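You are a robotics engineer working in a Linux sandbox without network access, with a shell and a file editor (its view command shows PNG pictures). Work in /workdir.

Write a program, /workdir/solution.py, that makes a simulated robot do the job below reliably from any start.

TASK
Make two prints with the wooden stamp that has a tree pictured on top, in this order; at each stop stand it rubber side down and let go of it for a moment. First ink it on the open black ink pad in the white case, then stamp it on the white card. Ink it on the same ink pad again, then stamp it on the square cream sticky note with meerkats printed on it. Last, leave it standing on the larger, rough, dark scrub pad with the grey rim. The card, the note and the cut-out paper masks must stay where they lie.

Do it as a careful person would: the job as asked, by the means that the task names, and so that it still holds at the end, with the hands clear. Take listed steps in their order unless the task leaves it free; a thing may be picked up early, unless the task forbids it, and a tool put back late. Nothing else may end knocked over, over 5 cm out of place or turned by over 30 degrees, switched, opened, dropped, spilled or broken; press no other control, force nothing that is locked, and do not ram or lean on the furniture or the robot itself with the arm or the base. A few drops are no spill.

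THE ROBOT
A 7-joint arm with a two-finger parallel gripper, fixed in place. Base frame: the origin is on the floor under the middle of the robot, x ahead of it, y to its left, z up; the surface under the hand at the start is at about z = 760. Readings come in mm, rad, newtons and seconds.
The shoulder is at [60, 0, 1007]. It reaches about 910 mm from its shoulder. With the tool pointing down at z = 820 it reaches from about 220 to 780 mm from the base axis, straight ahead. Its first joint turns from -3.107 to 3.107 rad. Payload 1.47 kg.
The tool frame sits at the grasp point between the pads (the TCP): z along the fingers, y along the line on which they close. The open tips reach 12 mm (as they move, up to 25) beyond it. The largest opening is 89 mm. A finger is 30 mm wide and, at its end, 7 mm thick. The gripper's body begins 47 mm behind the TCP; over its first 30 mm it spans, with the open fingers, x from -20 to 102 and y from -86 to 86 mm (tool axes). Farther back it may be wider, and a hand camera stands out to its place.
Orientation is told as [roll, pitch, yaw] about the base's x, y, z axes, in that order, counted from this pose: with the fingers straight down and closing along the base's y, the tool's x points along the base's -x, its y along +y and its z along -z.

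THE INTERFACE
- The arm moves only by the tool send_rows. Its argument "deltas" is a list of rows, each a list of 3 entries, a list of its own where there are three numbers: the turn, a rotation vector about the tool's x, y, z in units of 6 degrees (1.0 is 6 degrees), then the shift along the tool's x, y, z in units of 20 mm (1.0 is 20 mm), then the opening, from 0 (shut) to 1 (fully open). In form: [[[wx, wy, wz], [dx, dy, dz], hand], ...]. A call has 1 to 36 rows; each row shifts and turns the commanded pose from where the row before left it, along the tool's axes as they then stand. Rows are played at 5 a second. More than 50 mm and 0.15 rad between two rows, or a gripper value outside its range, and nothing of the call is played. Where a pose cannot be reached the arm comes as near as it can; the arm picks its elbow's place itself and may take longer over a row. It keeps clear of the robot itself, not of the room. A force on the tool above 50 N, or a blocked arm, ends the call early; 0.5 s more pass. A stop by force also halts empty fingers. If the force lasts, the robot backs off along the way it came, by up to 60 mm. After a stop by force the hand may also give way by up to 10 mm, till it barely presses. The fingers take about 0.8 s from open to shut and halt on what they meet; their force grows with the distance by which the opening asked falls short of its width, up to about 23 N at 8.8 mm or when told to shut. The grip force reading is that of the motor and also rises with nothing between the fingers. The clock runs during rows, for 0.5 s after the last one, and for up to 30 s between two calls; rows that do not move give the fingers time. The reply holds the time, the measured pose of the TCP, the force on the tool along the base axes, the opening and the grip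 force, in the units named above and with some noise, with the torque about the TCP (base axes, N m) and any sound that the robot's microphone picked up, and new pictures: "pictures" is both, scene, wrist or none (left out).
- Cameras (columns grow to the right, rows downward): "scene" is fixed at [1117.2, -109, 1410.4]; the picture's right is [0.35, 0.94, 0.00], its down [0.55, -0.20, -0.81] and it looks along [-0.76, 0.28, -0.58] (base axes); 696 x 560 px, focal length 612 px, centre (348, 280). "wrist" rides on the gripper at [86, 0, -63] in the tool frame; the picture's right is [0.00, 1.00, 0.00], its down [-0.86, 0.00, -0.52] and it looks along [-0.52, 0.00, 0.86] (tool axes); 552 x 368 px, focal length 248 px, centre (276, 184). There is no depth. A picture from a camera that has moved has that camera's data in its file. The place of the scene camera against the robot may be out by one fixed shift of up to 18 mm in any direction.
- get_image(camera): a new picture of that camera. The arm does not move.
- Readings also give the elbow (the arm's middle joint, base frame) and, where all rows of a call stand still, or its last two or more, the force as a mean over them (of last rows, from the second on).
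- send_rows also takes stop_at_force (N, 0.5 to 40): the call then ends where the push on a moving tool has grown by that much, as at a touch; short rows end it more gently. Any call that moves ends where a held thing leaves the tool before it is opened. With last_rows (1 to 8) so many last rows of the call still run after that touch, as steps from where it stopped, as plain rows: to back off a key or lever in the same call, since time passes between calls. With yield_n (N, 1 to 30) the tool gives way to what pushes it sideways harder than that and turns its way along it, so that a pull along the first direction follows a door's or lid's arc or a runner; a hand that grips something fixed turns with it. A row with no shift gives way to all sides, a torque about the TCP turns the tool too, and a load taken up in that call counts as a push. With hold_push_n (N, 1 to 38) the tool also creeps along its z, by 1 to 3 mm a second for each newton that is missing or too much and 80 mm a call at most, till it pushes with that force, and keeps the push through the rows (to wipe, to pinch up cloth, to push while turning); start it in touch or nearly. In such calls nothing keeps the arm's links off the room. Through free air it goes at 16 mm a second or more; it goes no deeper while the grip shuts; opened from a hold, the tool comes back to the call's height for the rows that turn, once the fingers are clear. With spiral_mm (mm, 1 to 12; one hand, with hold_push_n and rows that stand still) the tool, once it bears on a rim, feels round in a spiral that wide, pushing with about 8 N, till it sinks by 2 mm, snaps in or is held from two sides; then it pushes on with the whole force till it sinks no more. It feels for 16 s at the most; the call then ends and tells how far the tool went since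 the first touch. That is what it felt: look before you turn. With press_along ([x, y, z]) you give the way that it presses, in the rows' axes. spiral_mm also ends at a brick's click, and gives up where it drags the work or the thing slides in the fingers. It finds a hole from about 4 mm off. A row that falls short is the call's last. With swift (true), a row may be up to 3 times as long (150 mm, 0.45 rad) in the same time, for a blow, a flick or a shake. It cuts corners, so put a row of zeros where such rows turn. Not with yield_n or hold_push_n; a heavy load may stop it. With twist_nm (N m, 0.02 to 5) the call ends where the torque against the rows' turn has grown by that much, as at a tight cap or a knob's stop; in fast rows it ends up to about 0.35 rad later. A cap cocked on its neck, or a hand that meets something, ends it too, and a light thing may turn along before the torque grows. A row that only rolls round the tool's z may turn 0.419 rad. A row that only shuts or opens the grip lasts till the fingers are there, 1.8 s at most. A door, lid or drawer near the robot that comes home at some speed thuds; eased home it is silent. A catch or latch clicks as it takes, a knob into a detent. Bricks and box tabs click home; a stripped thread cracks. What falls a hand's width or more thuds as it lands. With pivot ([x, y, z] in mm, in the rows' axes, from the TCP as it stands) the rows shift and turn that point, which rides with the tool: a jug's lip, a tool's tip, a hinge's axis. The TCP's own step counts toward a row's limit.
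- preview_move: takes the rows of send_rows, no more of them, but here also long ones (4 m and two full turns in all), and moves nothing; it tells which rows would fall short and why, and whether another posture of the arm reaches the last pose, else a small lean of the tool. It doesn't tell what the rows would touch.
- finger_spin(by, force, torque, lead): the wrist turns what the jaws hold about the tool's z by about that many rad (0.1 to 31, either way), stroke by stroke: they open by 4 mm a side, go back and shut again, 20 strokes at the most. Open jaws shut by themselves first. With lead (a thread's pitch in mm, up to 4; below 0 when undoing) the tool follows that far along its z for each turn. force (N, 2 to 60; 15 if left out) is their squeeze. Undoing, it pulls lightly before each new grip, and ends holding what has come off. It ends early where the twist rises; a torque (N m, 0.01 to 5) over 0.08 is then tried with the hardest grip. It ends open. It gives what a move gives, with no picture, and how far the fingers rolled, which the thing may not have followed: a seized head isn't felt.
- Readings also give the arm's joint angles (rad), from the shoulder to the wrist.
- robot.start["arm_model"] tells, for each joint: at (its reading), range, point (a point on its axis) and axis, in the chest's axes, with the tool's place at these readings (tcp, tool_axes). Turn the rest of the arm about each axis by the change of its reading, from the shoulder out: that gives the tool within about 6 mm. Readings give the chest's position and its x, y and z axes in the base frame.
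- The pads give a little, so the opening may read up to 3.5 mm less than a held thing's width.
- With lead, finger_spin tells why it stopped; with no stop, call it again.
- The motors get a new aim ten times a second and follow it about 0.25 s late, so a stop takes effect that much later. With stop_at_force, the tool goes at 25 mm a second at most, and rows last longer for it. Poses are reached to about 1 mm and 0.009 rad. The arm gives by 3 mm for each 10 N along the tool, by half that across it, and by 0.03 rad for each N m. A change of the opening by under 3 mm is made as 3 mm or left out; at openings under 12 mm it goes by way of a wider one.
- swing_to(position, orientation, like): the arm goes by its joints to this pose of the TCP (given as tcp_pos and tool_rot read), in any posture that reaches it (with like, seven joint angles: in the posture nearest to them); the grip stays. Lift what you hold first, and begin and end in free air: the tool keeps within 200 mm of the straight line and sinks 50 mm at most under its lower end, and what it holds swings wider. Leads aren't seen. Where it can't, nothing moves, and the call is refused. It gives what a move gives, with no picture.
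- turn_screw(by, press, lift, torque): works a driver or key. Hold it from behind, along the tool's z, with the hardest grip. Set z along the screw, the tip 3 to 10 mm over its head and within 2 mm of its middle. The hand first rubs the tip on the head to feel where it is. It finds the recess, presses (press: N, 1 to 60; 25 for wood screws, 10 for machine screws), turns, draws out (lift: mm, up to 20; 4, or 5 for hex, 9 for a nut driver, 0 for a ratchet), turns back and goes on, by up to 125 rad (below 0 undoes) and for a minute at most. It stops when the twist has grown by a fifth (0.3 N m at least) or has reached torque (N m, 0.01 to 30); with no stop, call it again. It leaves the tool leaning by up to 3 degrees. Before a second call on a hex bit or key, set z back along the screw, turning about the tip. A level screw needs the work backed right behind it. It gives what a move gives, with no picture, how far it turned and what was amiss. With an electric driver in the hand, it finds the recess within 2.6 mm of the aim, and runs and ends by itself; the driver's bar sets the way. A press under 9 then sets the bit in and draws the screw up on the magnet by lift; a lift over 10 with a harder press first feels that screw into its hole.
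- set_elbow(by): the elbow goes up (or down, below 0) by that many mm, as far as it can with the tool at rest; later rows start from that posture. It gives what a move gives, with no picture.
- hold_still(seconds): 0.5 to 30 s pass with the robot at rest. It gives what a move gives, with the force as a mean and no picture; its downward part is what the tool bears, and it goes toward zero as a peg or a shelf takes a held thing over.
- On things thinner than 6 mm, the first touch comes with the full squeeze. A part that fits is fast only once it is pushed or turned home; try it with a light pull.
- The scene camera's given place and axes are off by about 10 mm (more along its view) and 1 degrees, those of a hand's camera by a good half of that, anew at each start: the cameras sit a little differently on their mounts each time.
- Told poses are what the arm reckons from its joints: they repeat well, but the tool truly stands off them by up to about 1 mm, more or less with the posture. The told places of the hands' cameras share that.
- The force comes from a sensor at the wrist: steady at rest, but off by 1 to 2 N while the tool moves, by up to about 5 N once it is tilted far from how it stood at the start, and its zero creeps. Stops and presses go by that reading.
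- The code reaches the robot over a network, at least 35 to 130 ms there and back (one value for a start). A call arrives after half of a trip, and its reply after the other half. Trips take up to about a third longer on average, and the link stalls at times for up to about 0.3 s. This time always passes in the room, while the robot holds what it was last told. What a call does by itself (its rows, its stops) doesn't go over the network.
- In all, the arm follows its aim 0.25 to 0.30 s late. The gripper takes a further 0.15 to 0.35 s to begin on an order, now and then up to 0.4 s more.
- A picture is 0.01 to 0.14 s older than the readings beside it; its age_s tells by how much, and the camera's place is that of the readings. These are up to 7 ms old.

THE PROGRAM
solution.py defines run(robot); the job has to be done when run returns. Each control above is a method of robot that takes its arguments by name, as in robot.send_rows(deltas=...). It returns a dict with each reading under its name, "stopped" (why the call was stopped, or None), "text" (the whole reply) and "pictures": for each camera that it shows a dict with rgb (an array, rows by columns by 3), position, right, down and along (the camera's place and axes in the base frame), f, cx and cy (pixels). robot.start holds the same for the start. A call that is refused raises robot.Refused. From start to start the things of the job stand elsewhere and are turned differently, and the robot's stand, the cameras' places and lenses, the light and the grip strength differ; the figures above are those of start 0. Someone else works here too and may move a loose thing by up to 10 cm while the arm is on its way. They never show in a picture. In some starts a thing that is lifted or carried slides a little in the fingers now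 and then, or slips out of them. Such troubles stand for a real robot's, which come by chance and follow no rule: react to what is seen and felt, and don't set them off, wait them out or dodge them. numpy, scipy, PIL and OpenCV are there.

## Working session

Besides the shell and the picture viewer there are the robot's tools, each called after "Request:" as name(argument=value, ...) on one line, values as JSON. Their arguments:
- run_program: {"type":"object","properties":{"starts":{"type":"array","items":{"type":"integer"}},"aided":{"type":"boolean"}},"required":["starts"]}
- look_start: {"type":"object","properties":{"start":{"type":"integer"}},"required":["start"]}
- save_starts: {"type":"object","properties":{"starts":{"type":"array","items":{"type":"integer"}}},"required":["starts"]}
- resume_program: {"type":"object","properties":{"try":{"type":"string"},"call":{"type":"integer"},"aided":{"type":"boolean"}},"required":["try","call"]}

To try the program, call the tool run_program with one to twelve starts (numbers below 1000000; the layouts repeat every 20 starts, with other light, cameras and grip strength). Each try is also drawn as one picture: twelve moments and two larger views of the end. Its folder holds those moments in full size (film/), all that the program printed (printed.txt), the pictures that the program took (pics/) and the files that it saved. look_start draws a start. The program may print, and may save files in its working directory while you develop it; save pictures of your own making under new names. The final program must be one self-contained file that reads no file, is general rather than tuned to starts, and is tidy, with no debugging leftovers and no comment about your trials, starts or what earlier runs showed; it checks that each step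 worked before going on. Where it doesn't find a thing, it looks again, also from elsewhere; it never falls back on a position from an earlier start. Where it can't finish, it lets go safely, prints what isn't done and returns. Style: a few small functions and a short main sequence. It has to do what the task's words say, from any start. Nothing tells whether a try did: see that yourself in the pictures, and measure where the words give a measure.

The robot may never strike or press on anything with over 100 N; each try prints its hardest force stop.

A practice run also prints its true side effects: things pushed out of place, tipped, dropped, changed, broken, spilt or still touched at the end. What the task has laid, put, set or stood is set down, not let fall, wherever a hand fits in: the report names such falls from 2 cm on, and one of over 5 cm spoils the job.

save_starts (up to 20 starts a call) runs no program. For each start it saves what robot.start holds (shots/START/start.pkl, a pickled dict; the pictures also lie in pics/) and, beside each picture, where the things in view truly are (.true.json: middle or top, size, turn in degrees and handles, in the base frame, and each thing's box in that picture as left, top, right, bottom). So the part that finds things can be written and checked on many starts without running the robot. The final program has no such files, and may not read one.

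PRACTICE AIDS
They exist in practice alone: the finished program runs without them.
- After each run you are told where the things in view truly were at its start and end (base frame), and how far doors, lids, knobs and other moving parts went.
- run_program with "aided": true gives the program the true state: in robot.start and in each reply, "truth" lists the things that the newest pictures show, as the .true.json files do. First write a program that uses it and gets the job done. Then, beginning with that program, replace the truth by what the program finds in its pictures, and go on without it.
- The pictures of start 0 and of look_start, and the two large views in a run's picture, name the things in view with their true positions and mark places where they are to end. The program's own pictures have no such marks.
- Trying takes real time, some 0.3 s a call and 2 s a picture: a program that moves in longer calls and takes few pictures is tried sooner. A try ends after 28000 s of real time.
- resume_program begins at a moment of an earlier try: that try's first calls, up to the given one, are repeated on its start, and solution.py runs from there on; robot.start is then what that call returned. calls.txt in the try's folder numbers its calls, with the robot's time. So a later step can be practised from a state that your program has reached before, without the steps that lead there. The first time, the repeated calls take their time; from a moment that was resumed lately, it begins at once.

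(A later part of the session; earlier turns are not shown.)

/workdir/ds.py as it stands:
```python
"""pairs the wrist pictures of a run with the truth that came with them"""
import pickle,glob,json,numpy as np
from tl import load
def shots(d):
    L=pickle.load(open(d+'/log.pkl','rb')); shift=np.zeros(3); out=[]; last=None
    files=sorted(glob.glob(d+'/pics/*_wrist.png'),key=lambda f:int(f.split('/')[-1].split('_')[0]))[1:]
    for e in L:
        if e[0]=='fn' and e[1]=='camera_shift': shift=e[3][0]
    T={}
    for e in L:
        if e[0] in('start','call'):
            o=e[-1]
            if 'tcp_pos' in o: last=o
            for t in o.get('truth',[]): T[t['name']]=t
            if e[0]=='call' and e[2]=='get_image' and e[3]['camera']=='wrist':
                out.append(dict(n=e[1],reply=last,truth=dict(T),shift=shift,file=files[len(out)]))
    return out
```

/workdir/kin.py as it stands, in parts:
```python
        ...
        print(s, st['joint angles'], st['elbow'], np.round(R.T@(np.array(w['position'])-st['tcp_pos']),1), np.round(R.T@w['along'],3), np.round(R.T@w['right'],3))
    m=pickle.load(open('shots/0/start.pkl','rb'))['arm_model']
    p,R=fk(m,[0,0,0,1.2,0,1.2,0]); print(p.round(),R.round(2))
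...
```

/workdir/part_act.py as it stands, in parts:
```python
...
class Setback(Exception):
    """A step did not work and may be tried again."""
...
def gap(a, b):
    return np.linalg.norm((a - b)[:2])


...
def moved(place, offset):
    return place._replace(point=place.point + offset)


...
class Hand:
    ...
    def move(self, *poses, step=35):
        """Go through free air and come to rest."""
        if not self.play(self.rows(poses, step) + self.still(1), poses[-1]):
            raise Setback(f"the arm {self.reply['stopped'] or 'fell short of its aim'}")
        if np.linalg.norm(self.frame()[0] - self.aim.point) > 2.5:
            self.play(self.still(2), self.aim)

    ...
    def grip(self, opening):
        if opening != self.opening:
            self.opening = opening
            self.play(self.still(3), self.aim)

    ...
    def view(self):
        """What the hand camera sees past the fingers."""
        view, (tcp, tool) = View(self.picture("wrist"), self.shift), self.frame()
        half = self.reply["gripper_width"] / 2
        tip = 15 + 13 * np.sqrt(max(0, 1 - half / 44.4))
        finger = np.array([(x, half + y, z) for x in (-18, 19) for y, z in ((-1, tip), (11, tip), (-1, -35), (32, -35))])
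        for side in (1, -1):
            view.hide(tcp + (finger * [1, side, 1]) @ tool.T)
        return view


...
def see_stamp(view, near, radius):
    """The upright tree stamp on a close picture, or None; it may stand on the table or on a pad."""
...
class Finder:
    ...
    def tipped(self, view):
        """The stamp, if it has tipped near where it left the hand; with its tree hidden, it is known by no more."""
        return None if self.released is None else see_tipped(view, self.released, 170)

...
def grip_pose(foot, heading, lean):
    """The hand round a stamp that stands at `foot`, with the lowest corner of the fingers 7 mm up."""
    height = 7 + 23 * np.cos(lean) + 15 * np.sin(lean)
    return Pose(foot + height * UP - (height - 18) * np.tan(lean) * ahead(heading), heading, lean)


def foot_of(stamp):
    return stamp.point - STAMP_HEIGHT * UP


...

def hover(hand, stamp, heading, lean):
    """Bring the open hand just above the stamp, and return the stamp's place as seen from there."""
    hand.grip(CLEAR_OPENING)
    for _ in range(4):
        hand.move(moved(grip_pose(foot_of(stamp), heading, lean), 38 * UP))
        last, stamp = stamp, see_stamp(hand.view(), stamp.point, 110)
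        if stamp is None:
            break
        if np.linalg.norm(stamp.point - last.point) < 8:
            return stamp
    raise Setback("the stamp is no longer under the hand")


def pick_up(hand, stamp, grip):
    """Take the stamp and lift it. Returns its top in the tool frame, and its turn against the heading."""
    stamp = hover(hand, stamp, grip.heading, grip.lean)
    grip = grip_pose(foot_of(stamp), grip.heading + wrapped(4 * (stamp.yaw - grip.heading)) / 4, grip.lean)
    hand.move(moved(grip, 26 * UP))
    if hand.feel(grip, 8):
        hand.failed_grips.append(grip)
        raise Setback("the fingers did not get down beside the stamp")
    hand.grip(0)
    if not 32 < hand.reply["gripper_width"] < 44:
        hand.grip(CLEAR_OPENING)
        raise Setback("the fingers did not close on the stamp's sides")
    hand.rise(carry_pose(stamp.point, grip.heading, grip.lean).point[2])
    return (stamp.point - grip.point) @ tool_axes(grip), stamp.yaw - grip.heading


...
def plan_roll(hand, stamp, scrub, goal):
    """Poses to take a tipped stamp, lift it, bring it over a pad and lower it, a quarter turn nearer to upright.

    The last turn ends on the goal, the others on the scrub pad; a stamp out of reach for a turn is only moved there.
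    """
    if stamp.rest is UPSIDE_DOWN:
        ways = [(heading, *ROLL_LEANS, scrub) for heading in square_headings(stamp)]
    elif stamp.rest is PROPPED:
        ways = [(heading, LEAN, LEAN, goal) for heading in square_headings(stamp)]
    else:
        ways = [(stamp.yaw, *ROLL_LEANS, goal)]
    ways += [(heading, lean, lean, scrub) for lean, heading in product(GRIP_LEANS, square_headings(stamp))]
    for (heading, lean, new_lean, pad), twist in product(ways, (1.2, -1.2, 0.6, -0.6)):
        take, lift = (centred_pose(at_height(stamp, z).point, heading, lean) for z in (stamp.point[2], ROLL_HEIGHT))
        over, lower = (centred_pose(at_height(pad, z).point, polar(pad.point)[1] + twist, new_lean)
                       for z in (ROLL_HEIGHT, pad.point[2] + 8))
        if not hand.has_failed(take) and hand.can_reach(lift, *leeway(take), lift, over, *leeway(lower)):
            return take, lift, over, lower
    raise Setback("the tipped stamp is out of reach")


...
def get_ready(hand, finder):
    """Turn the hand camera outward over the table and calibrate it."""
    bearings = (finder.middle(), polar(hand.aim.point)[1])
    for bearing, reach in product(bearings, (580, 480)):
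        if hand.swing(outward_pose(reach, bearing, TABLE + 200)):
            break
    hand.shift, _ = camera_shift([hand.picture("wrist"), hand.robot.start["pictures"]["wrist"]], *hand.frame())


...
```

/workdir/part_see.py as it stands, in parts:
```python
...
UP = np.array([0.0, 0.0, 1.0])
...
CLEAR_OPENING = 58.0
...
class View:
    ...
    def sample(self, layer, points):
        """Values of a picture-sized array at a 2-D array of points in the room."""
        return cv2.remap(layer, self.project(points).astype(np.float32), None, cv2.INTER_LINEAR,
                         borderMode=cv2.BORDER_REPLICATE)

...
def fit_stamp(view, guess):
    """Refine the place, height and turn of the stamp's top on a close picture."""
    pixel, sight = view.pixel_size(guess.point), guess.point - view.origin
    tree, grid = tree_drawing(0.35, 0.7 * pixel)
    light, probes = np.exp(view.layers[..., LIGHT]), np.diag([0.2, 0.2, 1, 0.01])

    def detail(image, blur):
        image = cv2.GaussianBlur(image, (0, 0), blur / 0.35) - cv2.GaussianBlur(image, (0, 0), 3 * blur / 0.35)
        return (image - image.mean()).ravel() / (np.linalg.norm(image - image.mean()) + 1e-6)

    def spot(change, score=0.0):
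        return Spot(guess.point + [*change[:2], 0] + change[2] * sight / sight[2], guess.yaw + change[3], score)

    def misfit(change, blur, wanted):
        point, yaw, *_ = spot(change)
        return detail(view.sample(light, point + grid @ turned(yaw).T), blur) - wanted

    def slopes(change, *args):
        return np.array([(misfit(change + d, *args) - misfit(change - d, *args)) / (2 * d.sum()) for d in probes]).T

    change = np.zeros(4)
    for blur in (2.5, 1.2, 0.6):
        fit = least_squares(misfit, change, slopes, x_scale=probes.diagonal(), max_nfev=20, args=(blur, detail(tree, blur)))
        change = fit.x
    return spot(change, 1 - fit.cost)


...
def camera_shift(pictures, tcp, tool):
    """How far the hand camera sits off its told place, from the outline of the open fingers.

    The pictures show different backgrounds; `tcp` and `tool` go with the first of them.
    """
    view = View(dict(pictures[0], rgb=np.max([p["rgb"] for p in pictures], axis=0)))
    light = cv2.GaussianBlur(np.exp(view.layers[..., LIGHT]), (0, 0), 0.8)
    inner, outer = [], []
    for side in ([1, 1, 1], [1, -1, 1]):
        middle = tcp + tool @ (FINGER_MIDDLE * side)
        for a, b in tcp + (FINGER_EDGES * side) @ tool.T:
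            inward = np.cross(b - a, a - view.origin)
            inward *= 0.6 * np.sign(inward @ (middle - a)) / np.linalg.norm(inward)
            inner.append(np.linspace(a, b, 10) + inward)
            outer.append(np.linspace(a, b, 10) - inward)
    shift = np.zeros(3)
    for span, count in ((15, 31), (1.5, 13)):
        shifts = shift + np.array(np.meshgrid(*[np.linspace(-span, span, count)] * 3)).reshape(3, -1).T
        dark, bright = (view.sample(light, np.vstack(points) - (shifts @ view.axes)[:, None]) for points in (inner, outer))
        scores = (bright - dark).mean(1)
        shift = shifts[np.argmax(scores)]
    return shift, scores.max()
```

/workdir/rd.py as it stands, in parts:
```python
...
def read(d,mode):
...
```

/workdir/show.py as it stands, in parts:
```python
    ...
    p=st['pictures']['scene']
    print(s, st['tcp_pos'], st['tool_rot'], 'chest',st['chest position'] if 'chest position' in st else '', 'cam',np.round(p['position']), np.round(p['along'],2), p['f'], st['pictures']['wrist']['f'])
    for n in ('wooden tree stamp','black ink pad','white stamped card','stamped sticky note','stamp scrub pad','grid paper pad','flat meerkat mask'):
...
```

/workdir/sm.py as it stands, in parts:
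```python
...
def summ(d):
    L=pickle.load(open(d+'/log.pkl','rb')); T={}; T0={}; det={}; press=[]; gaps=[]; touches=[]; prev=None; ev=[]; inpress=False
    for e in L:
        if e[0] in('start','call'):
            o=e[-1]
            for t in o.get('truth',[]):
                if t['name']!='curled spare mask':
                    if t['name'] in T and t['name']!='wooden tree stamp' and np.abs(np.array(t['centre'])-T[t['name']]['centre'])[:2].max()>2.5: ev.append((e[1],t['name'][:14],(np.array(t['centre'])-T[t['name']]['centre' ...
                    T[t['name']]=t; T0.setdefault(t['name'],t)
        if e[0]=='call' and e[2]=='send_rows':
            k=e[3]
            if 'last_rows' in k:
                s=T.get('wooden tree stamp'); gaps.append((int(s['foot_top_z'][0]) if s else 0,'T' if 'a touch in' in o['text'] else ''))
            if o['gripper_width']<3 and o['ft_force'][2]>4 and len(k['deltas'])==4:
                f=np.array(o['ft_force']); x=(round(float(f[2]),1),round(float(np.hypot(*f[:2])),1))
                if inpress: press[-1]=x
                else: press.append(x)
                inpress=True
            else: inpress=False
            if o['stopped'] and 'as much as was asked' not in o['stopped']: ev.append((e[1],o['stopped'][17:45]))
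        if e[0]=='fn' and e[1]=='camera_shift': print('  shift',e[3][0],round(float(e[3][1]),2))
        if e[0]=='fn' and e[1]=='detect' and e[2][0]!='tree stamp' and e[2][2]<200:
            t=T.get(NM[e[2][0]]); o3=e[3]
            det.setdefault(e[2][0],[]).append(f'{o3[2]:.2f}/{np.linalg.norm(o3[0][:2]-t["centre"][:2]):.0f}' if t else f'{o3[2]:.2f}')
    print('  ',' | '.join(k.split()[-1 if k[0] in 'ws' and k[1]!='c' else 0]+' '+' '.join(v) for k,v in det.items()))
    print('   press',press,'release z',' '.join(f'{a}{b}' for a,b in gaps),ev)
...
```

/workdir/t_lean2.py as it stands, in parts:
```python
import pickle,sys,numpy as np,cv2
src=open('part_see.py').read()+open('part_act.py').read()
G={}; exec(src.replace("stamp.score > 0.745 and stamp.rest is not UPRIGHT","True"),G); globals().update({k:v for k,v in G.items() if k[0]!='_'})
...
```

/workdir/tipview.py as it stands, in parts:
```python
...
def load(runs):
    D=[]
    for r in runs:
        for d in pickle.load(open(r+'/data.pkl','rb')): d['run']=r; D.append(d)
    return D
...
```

Request:
resume_program(try="022_start21", call=381, aided=true)

```text
start 21: the program ran to its end; ended at 631 s after 27 calls; force stops 0; side effects: none; picture: runs/023_start21/film.png
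truly, at the start (base frame, mm): wooden tree stamp middle [671.0, 148.0, 772.0], turned 118.0 degrees; black ink pad middle [743.0, 288.0, 777.0], turned -84.0 degrees; white stamped card middle [609.0, 505.0, 763.0], its own corners [[558.0, 569.0, 763.0], [558.0, 442.0, 763.0], [660.0, 442.0, 763.0], [660.0, 569.0, 763.0]], 100% lying open; stamped sticky note middle [588.0, 357.0, 765.0], its own corners [[550.0, 395.0, 763.0], [551.0, 319.0, 763.0], [626.0, 319.0, 768.0], [625.0, 395.0, 768.0]], 100% lying open; stamp scrub pad middle [367.0, 499.0, 767.0], turned -136.0 degrees; cream card middle [565.0, -10.0, 760.0], its own corners [[525.0, 40.0, 760.0], [531.0, -64.0, 760.0], [605.0, -61.0, 760.0], [599.0, 44.0, 760.0]], 100% lying open; blue card middle [560.0, -150.0, 760.0], its own corners [[527.0, -95.0, 760.0], [519.0, -200.0, 760.0], [593.0, -205.0, 760.0], [601.0, -100.0, 760.0]], 100% lying open; lid of the red ink pad middle [697.0, 0.0, 777.0], turned to -0.0 degrees (shut 0.0, open 170.0); red ink pad middle [700.0, 0.0, 767.0], turned -90.0 degrees; lid of the blue ink pad middle [697.0, -150.0, 777.0], turned to -0.0 degrees (shut 0.0, open 170.0); blue ink pad middle [700.0, -150.0, 767.0], turned -90.0 degrees; pink card middle [565.0, -295.0, 760.0], its own corners [[526.0, -244.0, 760.0], [530.0, -349.0, 760.0], [604.0, -346.0, 760.0], [600.0, -241.0, 760.0]], 100% lying open; curled spare mask middle [560.0, 255.0, 764.0], its own corners [[545.0, 289.0, 763.0], [546.0, 221.0, 763.0], [584.0, 243.0, 767.0], [587.0, 254.0, 767.0]], 100% lying open; lid of the green ink pad middle [697.0, -300.0, 777.0], turned to -0.0 degrees (shut 0.0, open 170.0); green ink pad middle [700.0, -300.0, 767.0], turned -90.0 degrees
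truly, at the end (base frame, mm): wooden tree stamp middle [751.0, 280.0, 798.0], turned 57.0 degrees; black ink pad middle [748.0, 289.0, 777.0], turned -85.0 degrees; white stamped card middle [609.0, 506.0, 763.0], its own corners [[558.0, 569.0, 763.0], [559.0, 442.0, 763.0], [660.0, 443.0, 763.0], [660.0, 570.0, 763.0]], 100% lying open; stamped sticky note middle [588.0, 357.0, 765.0], its own corners [[550.0, 395.0, 763.0], [551.0, 319.0, 763.0], [626.0, 320.0, 768.0], [626.0, 396.0, 768.0]], 100% lying open; stamp scrub pad middle [367.0, 499.0, 767.0], turned -136.0 degrees; ink pad lid middle [747.0, 290.0, 767.0], turned -84.0 degrees; curled spare mask middle [631.0, 281.0, 764.0], its own corners [[624.0, 318.0, 764.0], [609.0, 253.0, 764.0], [653.0, 264.0, 763.0], [658.0, 274.0, 763.0]], 100% lying open; grid paper pad middle [667.0, 430.0, 761.0], turned -90.0 degrees; curled spare mask middle [560.0, 255.0, 764.0], its own corners [[545.0, 289.0, 763.0], [547.0, 221.0, 763.0], [585.0, 243.0, 767.0], [587.0, 254.0, 767.0]], 100% lying open; birthday cling stamp middle [925.0, 220.0, 762.0], turned -88.0 degrees; flat meerkat mask middle [574.0, 469.0, 764.0], its own corners [[560.0, 503.0, 764.0], [560.0, 436.0, 763.0], [599.0, 457.0, 764.0], [601.0, 469.0, 764.0]], 100% lying open; meerkat stamp middle [742.0, 545.0, 783.0], turned -87.0 degrees; large acrylic block middle [749.0, 539.0, 771.0], turned -86.0 degrees; lid of the red ink pad middle [697.0, 0.0, 777.0], turned to -0.0 degrees (shut 0.0, open 170.0); red ink pad middle [700.0, 0.0, 767.0], turned -90.0 degrees; wooden sun stamp middle [875.0, 30.0, 772.0], turned -86.0 degrees
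truly, parts that move: lid of the red ink pad turns from 0 (shut) to 170 (open) degrees: -0 at the start, -0 to -0 on the way, -0 at the end; lid of the blue ink pad turns from 0 (shut) to 170 (open) degrees: -0 at the start, -0 to -0 on the way, -0 at the end; lid of the green ink pad turns from 0 (shut) to 170 (open) degrees: -0 at the start, -0 to -0 on the way, -0 at the end
Spot(point=array([752.14221874, 279.90828512, 806.91397523]), yaw=np.float64(0.9955959794392534), score=np.float32(0.982202), rest=array([[1., 0., 0.],
       [0., 1., 0.],
       [0., 0., 1.]]))
```

Request:
resume_program(try="022_start49", call=555, aided=true)

```text
start 49: the program ran to its end; ended at 1103 s after 64 calls; force stops 0; side effects: none; picture: runs/024_start49/film.png
truly, at the start (base frame, mm): wooden tree stamp middle [323.0, 160.0, 772.0], turned -57.0 degrees; black ink pad middle [693.0, 238.0, 777.0], turned -84.0 degrees; white stamped card middle [559.0, 455.0, 763.0], its own corners [[508.0, 519.0, 763.0], [508.0, 392.0, 763.0], [610.0, 392.0, 763.0], [610.0, 519.0, 763.0]], 100% lying open; stamped sticky note middle [538.0, 307.0, 765.0], its own corners [[500.0, 345.0, 763.0], [501.0, 269.0, 763.0], [576.0, 269.0, 768.0], [575.0, 345.0, 768.0]], 100% lying open; stamp scrub pad middle [316.0, 306.0, 767.0], turned -66.0 degrees
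truly, at the end (base frame, mm): wooden tree stamp middle [701.0, 244.0, 798.0], turned -83.0 degrees; black ink pad middle [698.0, 243.0, 777.0], turned -84.0 degrees; white stamped card middle [559.0, 456.0, 763.0], its own corners [[508.0, 519.0, 763.0], [509.0, 392.0, 763.0], [611.0, 393.0, 763.0], [609.0, 520.0, 763.0]], 100% lying open; stamped sticky note middle [538.0, 307.0, 764.0], its own corners [[500.0, 345.0, 763.0], [501.0, 269.0, 763.0], [576.0, 270.0, 763.0], [575.0, 346.0, 763.0]], 100% lying open; stamp scrub pad middle [316.0, 306.0, 767.0], turned -66.0 degrees; ink pad lid middle [697.0, 242.0, 767.0], turned -84.0 degrees; curled spare mask middle [581.0, 231.0, 764.0], its own corners [[574.0, 268.0, 764.0], [559.0, 203.0, 764.0], [603.0, 214.0, 763.0], [608.0, 224.0, 763.0]], 100% lying open; grid paper pad middle [617.0, 379.0, 761.0], turned -90.0 degrees; curled spare mask middle [510.0, 205.0, 764.0], its own corners [[495.0, 239.0, 763.0], [497.0, 171.0, 763.0], [535.0, 193.0, 767.0], [537.0, 204.0, 767.0]], 100% lying open; birthday cling stamp middle [875.0, 170.0, 762.0], turned -88.0 degrees; flat meerkat mask middle [524.0, 419.0, 764.0], its own corners [[509.0, 453.0, 764.0], [510.0, 386.0, 763.0], [549.0, 407.0, 764.0], [551.0, 419.0, 764.0]], 100% lying open; meerkat stamp middle [692.0, 494.0, 783.0], turned -87.0 degrees; large acrylic block middle [699.0, 489.0, 771.0], turned -86.0 degrees; lid of the red ink pad middle [647.0, -50.0, 777.0], turned to -0.0 degrees (shut 0.0, open 170.0); red ink pad middle [650.0, -50.0, 767.0], turned -90.0 degrees; wooden sun stamp middle [825.0, -20.0, 772.0], turned -86.0 degrees
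truly, parts that move: lid of the red ink pad turns from 0 (shut) to 170 (open) degrees: -0 at the start, -0 to -0 on the way, -0 at the end; lid of the blue ink pad turns from 0 (shut) to 170 (open) degrees: -0 at the start, -0 to -0 on the way, -0 at the end; lid of the green ink pad turns from 0 (shut) to 170 (open) degrees: -0 at the start, -0 to -0 on the way, -0 at the end
On the way to the ink pad: the arm stopped in row 14: the held thing left the tool; the commanded pose is now the measured one.
Spot(point=array([701.36082155, 244.50767372, 810.0517303 ]), yaw=np.float64(4.838422307035253), score=np.float32(0.9496758), rest=array([[1., 0., 0.],
       [0., 1., 0.],
       [0., 0., 1.]]))
```

```bash
cd /workdir && python - <<'E'
s=open('part_act.py').read()
a=s.index('def hover('); b=s.index('def pick_up(')
s=s[:a]+'''def hover(hand, stamp, heading, lean):
    """Bring the open hand just above the stamp, and return the stamp's place as seen from there."""
    hand.grip(CLEAR_OPENING)
    hand.move(moved(grip_pose(foot_of(stamp), heading, lean), 38 * UP))
    seen = see_stamp(hand.view(), stamp.point, 30)
    if seen is None or gap(seen.point, stamp.point) > 12:
        raise Setback("the stamp is no longer under the hand")
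    return seen


'''+s[b:]
s=s.replace('''        """The stamp, if it has tipped near where it left the hand; with its tree hidden, it is known by no more."""''','''        """The stamp if it lies tipped. Without its tree it looks like others, so only near where it left the hand."""''')
s=s.replace('''    """Poses to take a tipped stamp, lift it, bring it over a pad and lower it, a quarter turn nearer to upright.

    The last turn ends on the goal, the others on the scrub pad; a stamp out of reach for a turn is only moved there.
    """''','''    """Poses to take a tipped stamp, lift it, bring it over a pad and lower it, a quarter turn nearer to upright.

    The last turn ends on the goal, the others on the scrub pad. Where no turn is in reach, it is only moved there.
    """''')
s=s.replace('''    hand.shift, _ = camera_shift(''','''    hand.shift = camera_shift(''')
open('part_act.py','w').write(s)
s=open('part_see.py').read()
s=s.replace("    return shift, scores.max()","    return shift")
open('part_see.py','w').write(s)
s=open('sm.py').read()
s=s.replace("print('  shift',e[3][0],round(float(e[3][1]),2))","print('  shift',e[3])")
open('sm.py','w').write(s)
s=open('ds.py').read()
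s=s.replace("shift=e[3][0]","shift=e[3][0] if isinstance(e[3],tuple) else np.array(eval(e[3].replace('array','')))")
open('ds.py','w').write(s)
import pickle,glob,numpy as np
C=[]
for f in sorted(glob.glob('shots/*/start.pkl')):
    d=pickle.load(open(f,'rb')); C.append([*d['chest position'],*d['tcp_pos'],*d['arm_model']['joints'][1]['point']] if 'joints' in d['arm_model'] else [*d['chest position'],*d['tcp_pos']])
C=np.array(C); print(len(C),C.min(0),C.max(0))
E
cat part_see.py part_act.py > solution.py; awk 'length>120{print FILENAME": "FNR": "length}' part_see.py part_act.py; python -m pyflakes solution.py 2>&1 | head; wc -l solution.py
```

```text
60 [-2.0000e-01 -2.0000e-01  1.0068e+03 -7.6700e+01 -4.9710e+02  9.6170e+02] [2.0000e-01 2.0000e-01 1.0072e+03 4.9390e+02 4.6220e+02 1.0707e+03]
part_see.py: 219: 124
part_see.py: 286: 123
part_act.py: 168: 121
python3.13: No module named pyflakes
862 solution.py
```

```bash
cd /workdir && python - <<'E'
s=open('part_see.py').read()
s=s.replace('''        fit = least_squares(misfit, change, slopes, x_scale=probes.diagonal(), max_nfev=20, args=(blur, detail(tree, blur)))
''','''        wanted = detail(tree, blur)
        fit = least_squares(misfit, change, slopes, x_scale=probes.diagonal(), max_nfev=20, args=(blur, wanted))
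''')
s=s.replace('''        dark, bright = (view.sample(light, np.vstack(points) - (shifts @ view.axes)[:, None]) for points in (inner, outer))
        scores = (bright - dark).mean(1)
        shift = shifts[np.argmax(scores)]
''','''        offsets = (shifts @ view.axes)[:, None]
        dark, bright = (view.sample(light, np.vstack(points) - offsets) for points in (inner, outer))
        shift = shifts[np.argmax((bright - dark).mean(1))]
''')
open('part_see.py','w').write(s)
s=open('part_act.py').read()
s=s.replace('''        finger = np.array([(x, half + y, z) for x in (-18, 19) for y, z in ((-1, tip), (11, tip), (-1, -35), (32, -35))])
''','''        profile = ((-1, tip), (11, tip), (-1, -35), (32, -35))
        finger = np.array([(x, half + y, z) for x in (-18, 19) for y, z in profile])
''')
open('part_act.py','w').write(s)
E
cat part_see.py part_act.py part_dev.py > solution.py; python -c "import solution"
```

```text
(no output)
```

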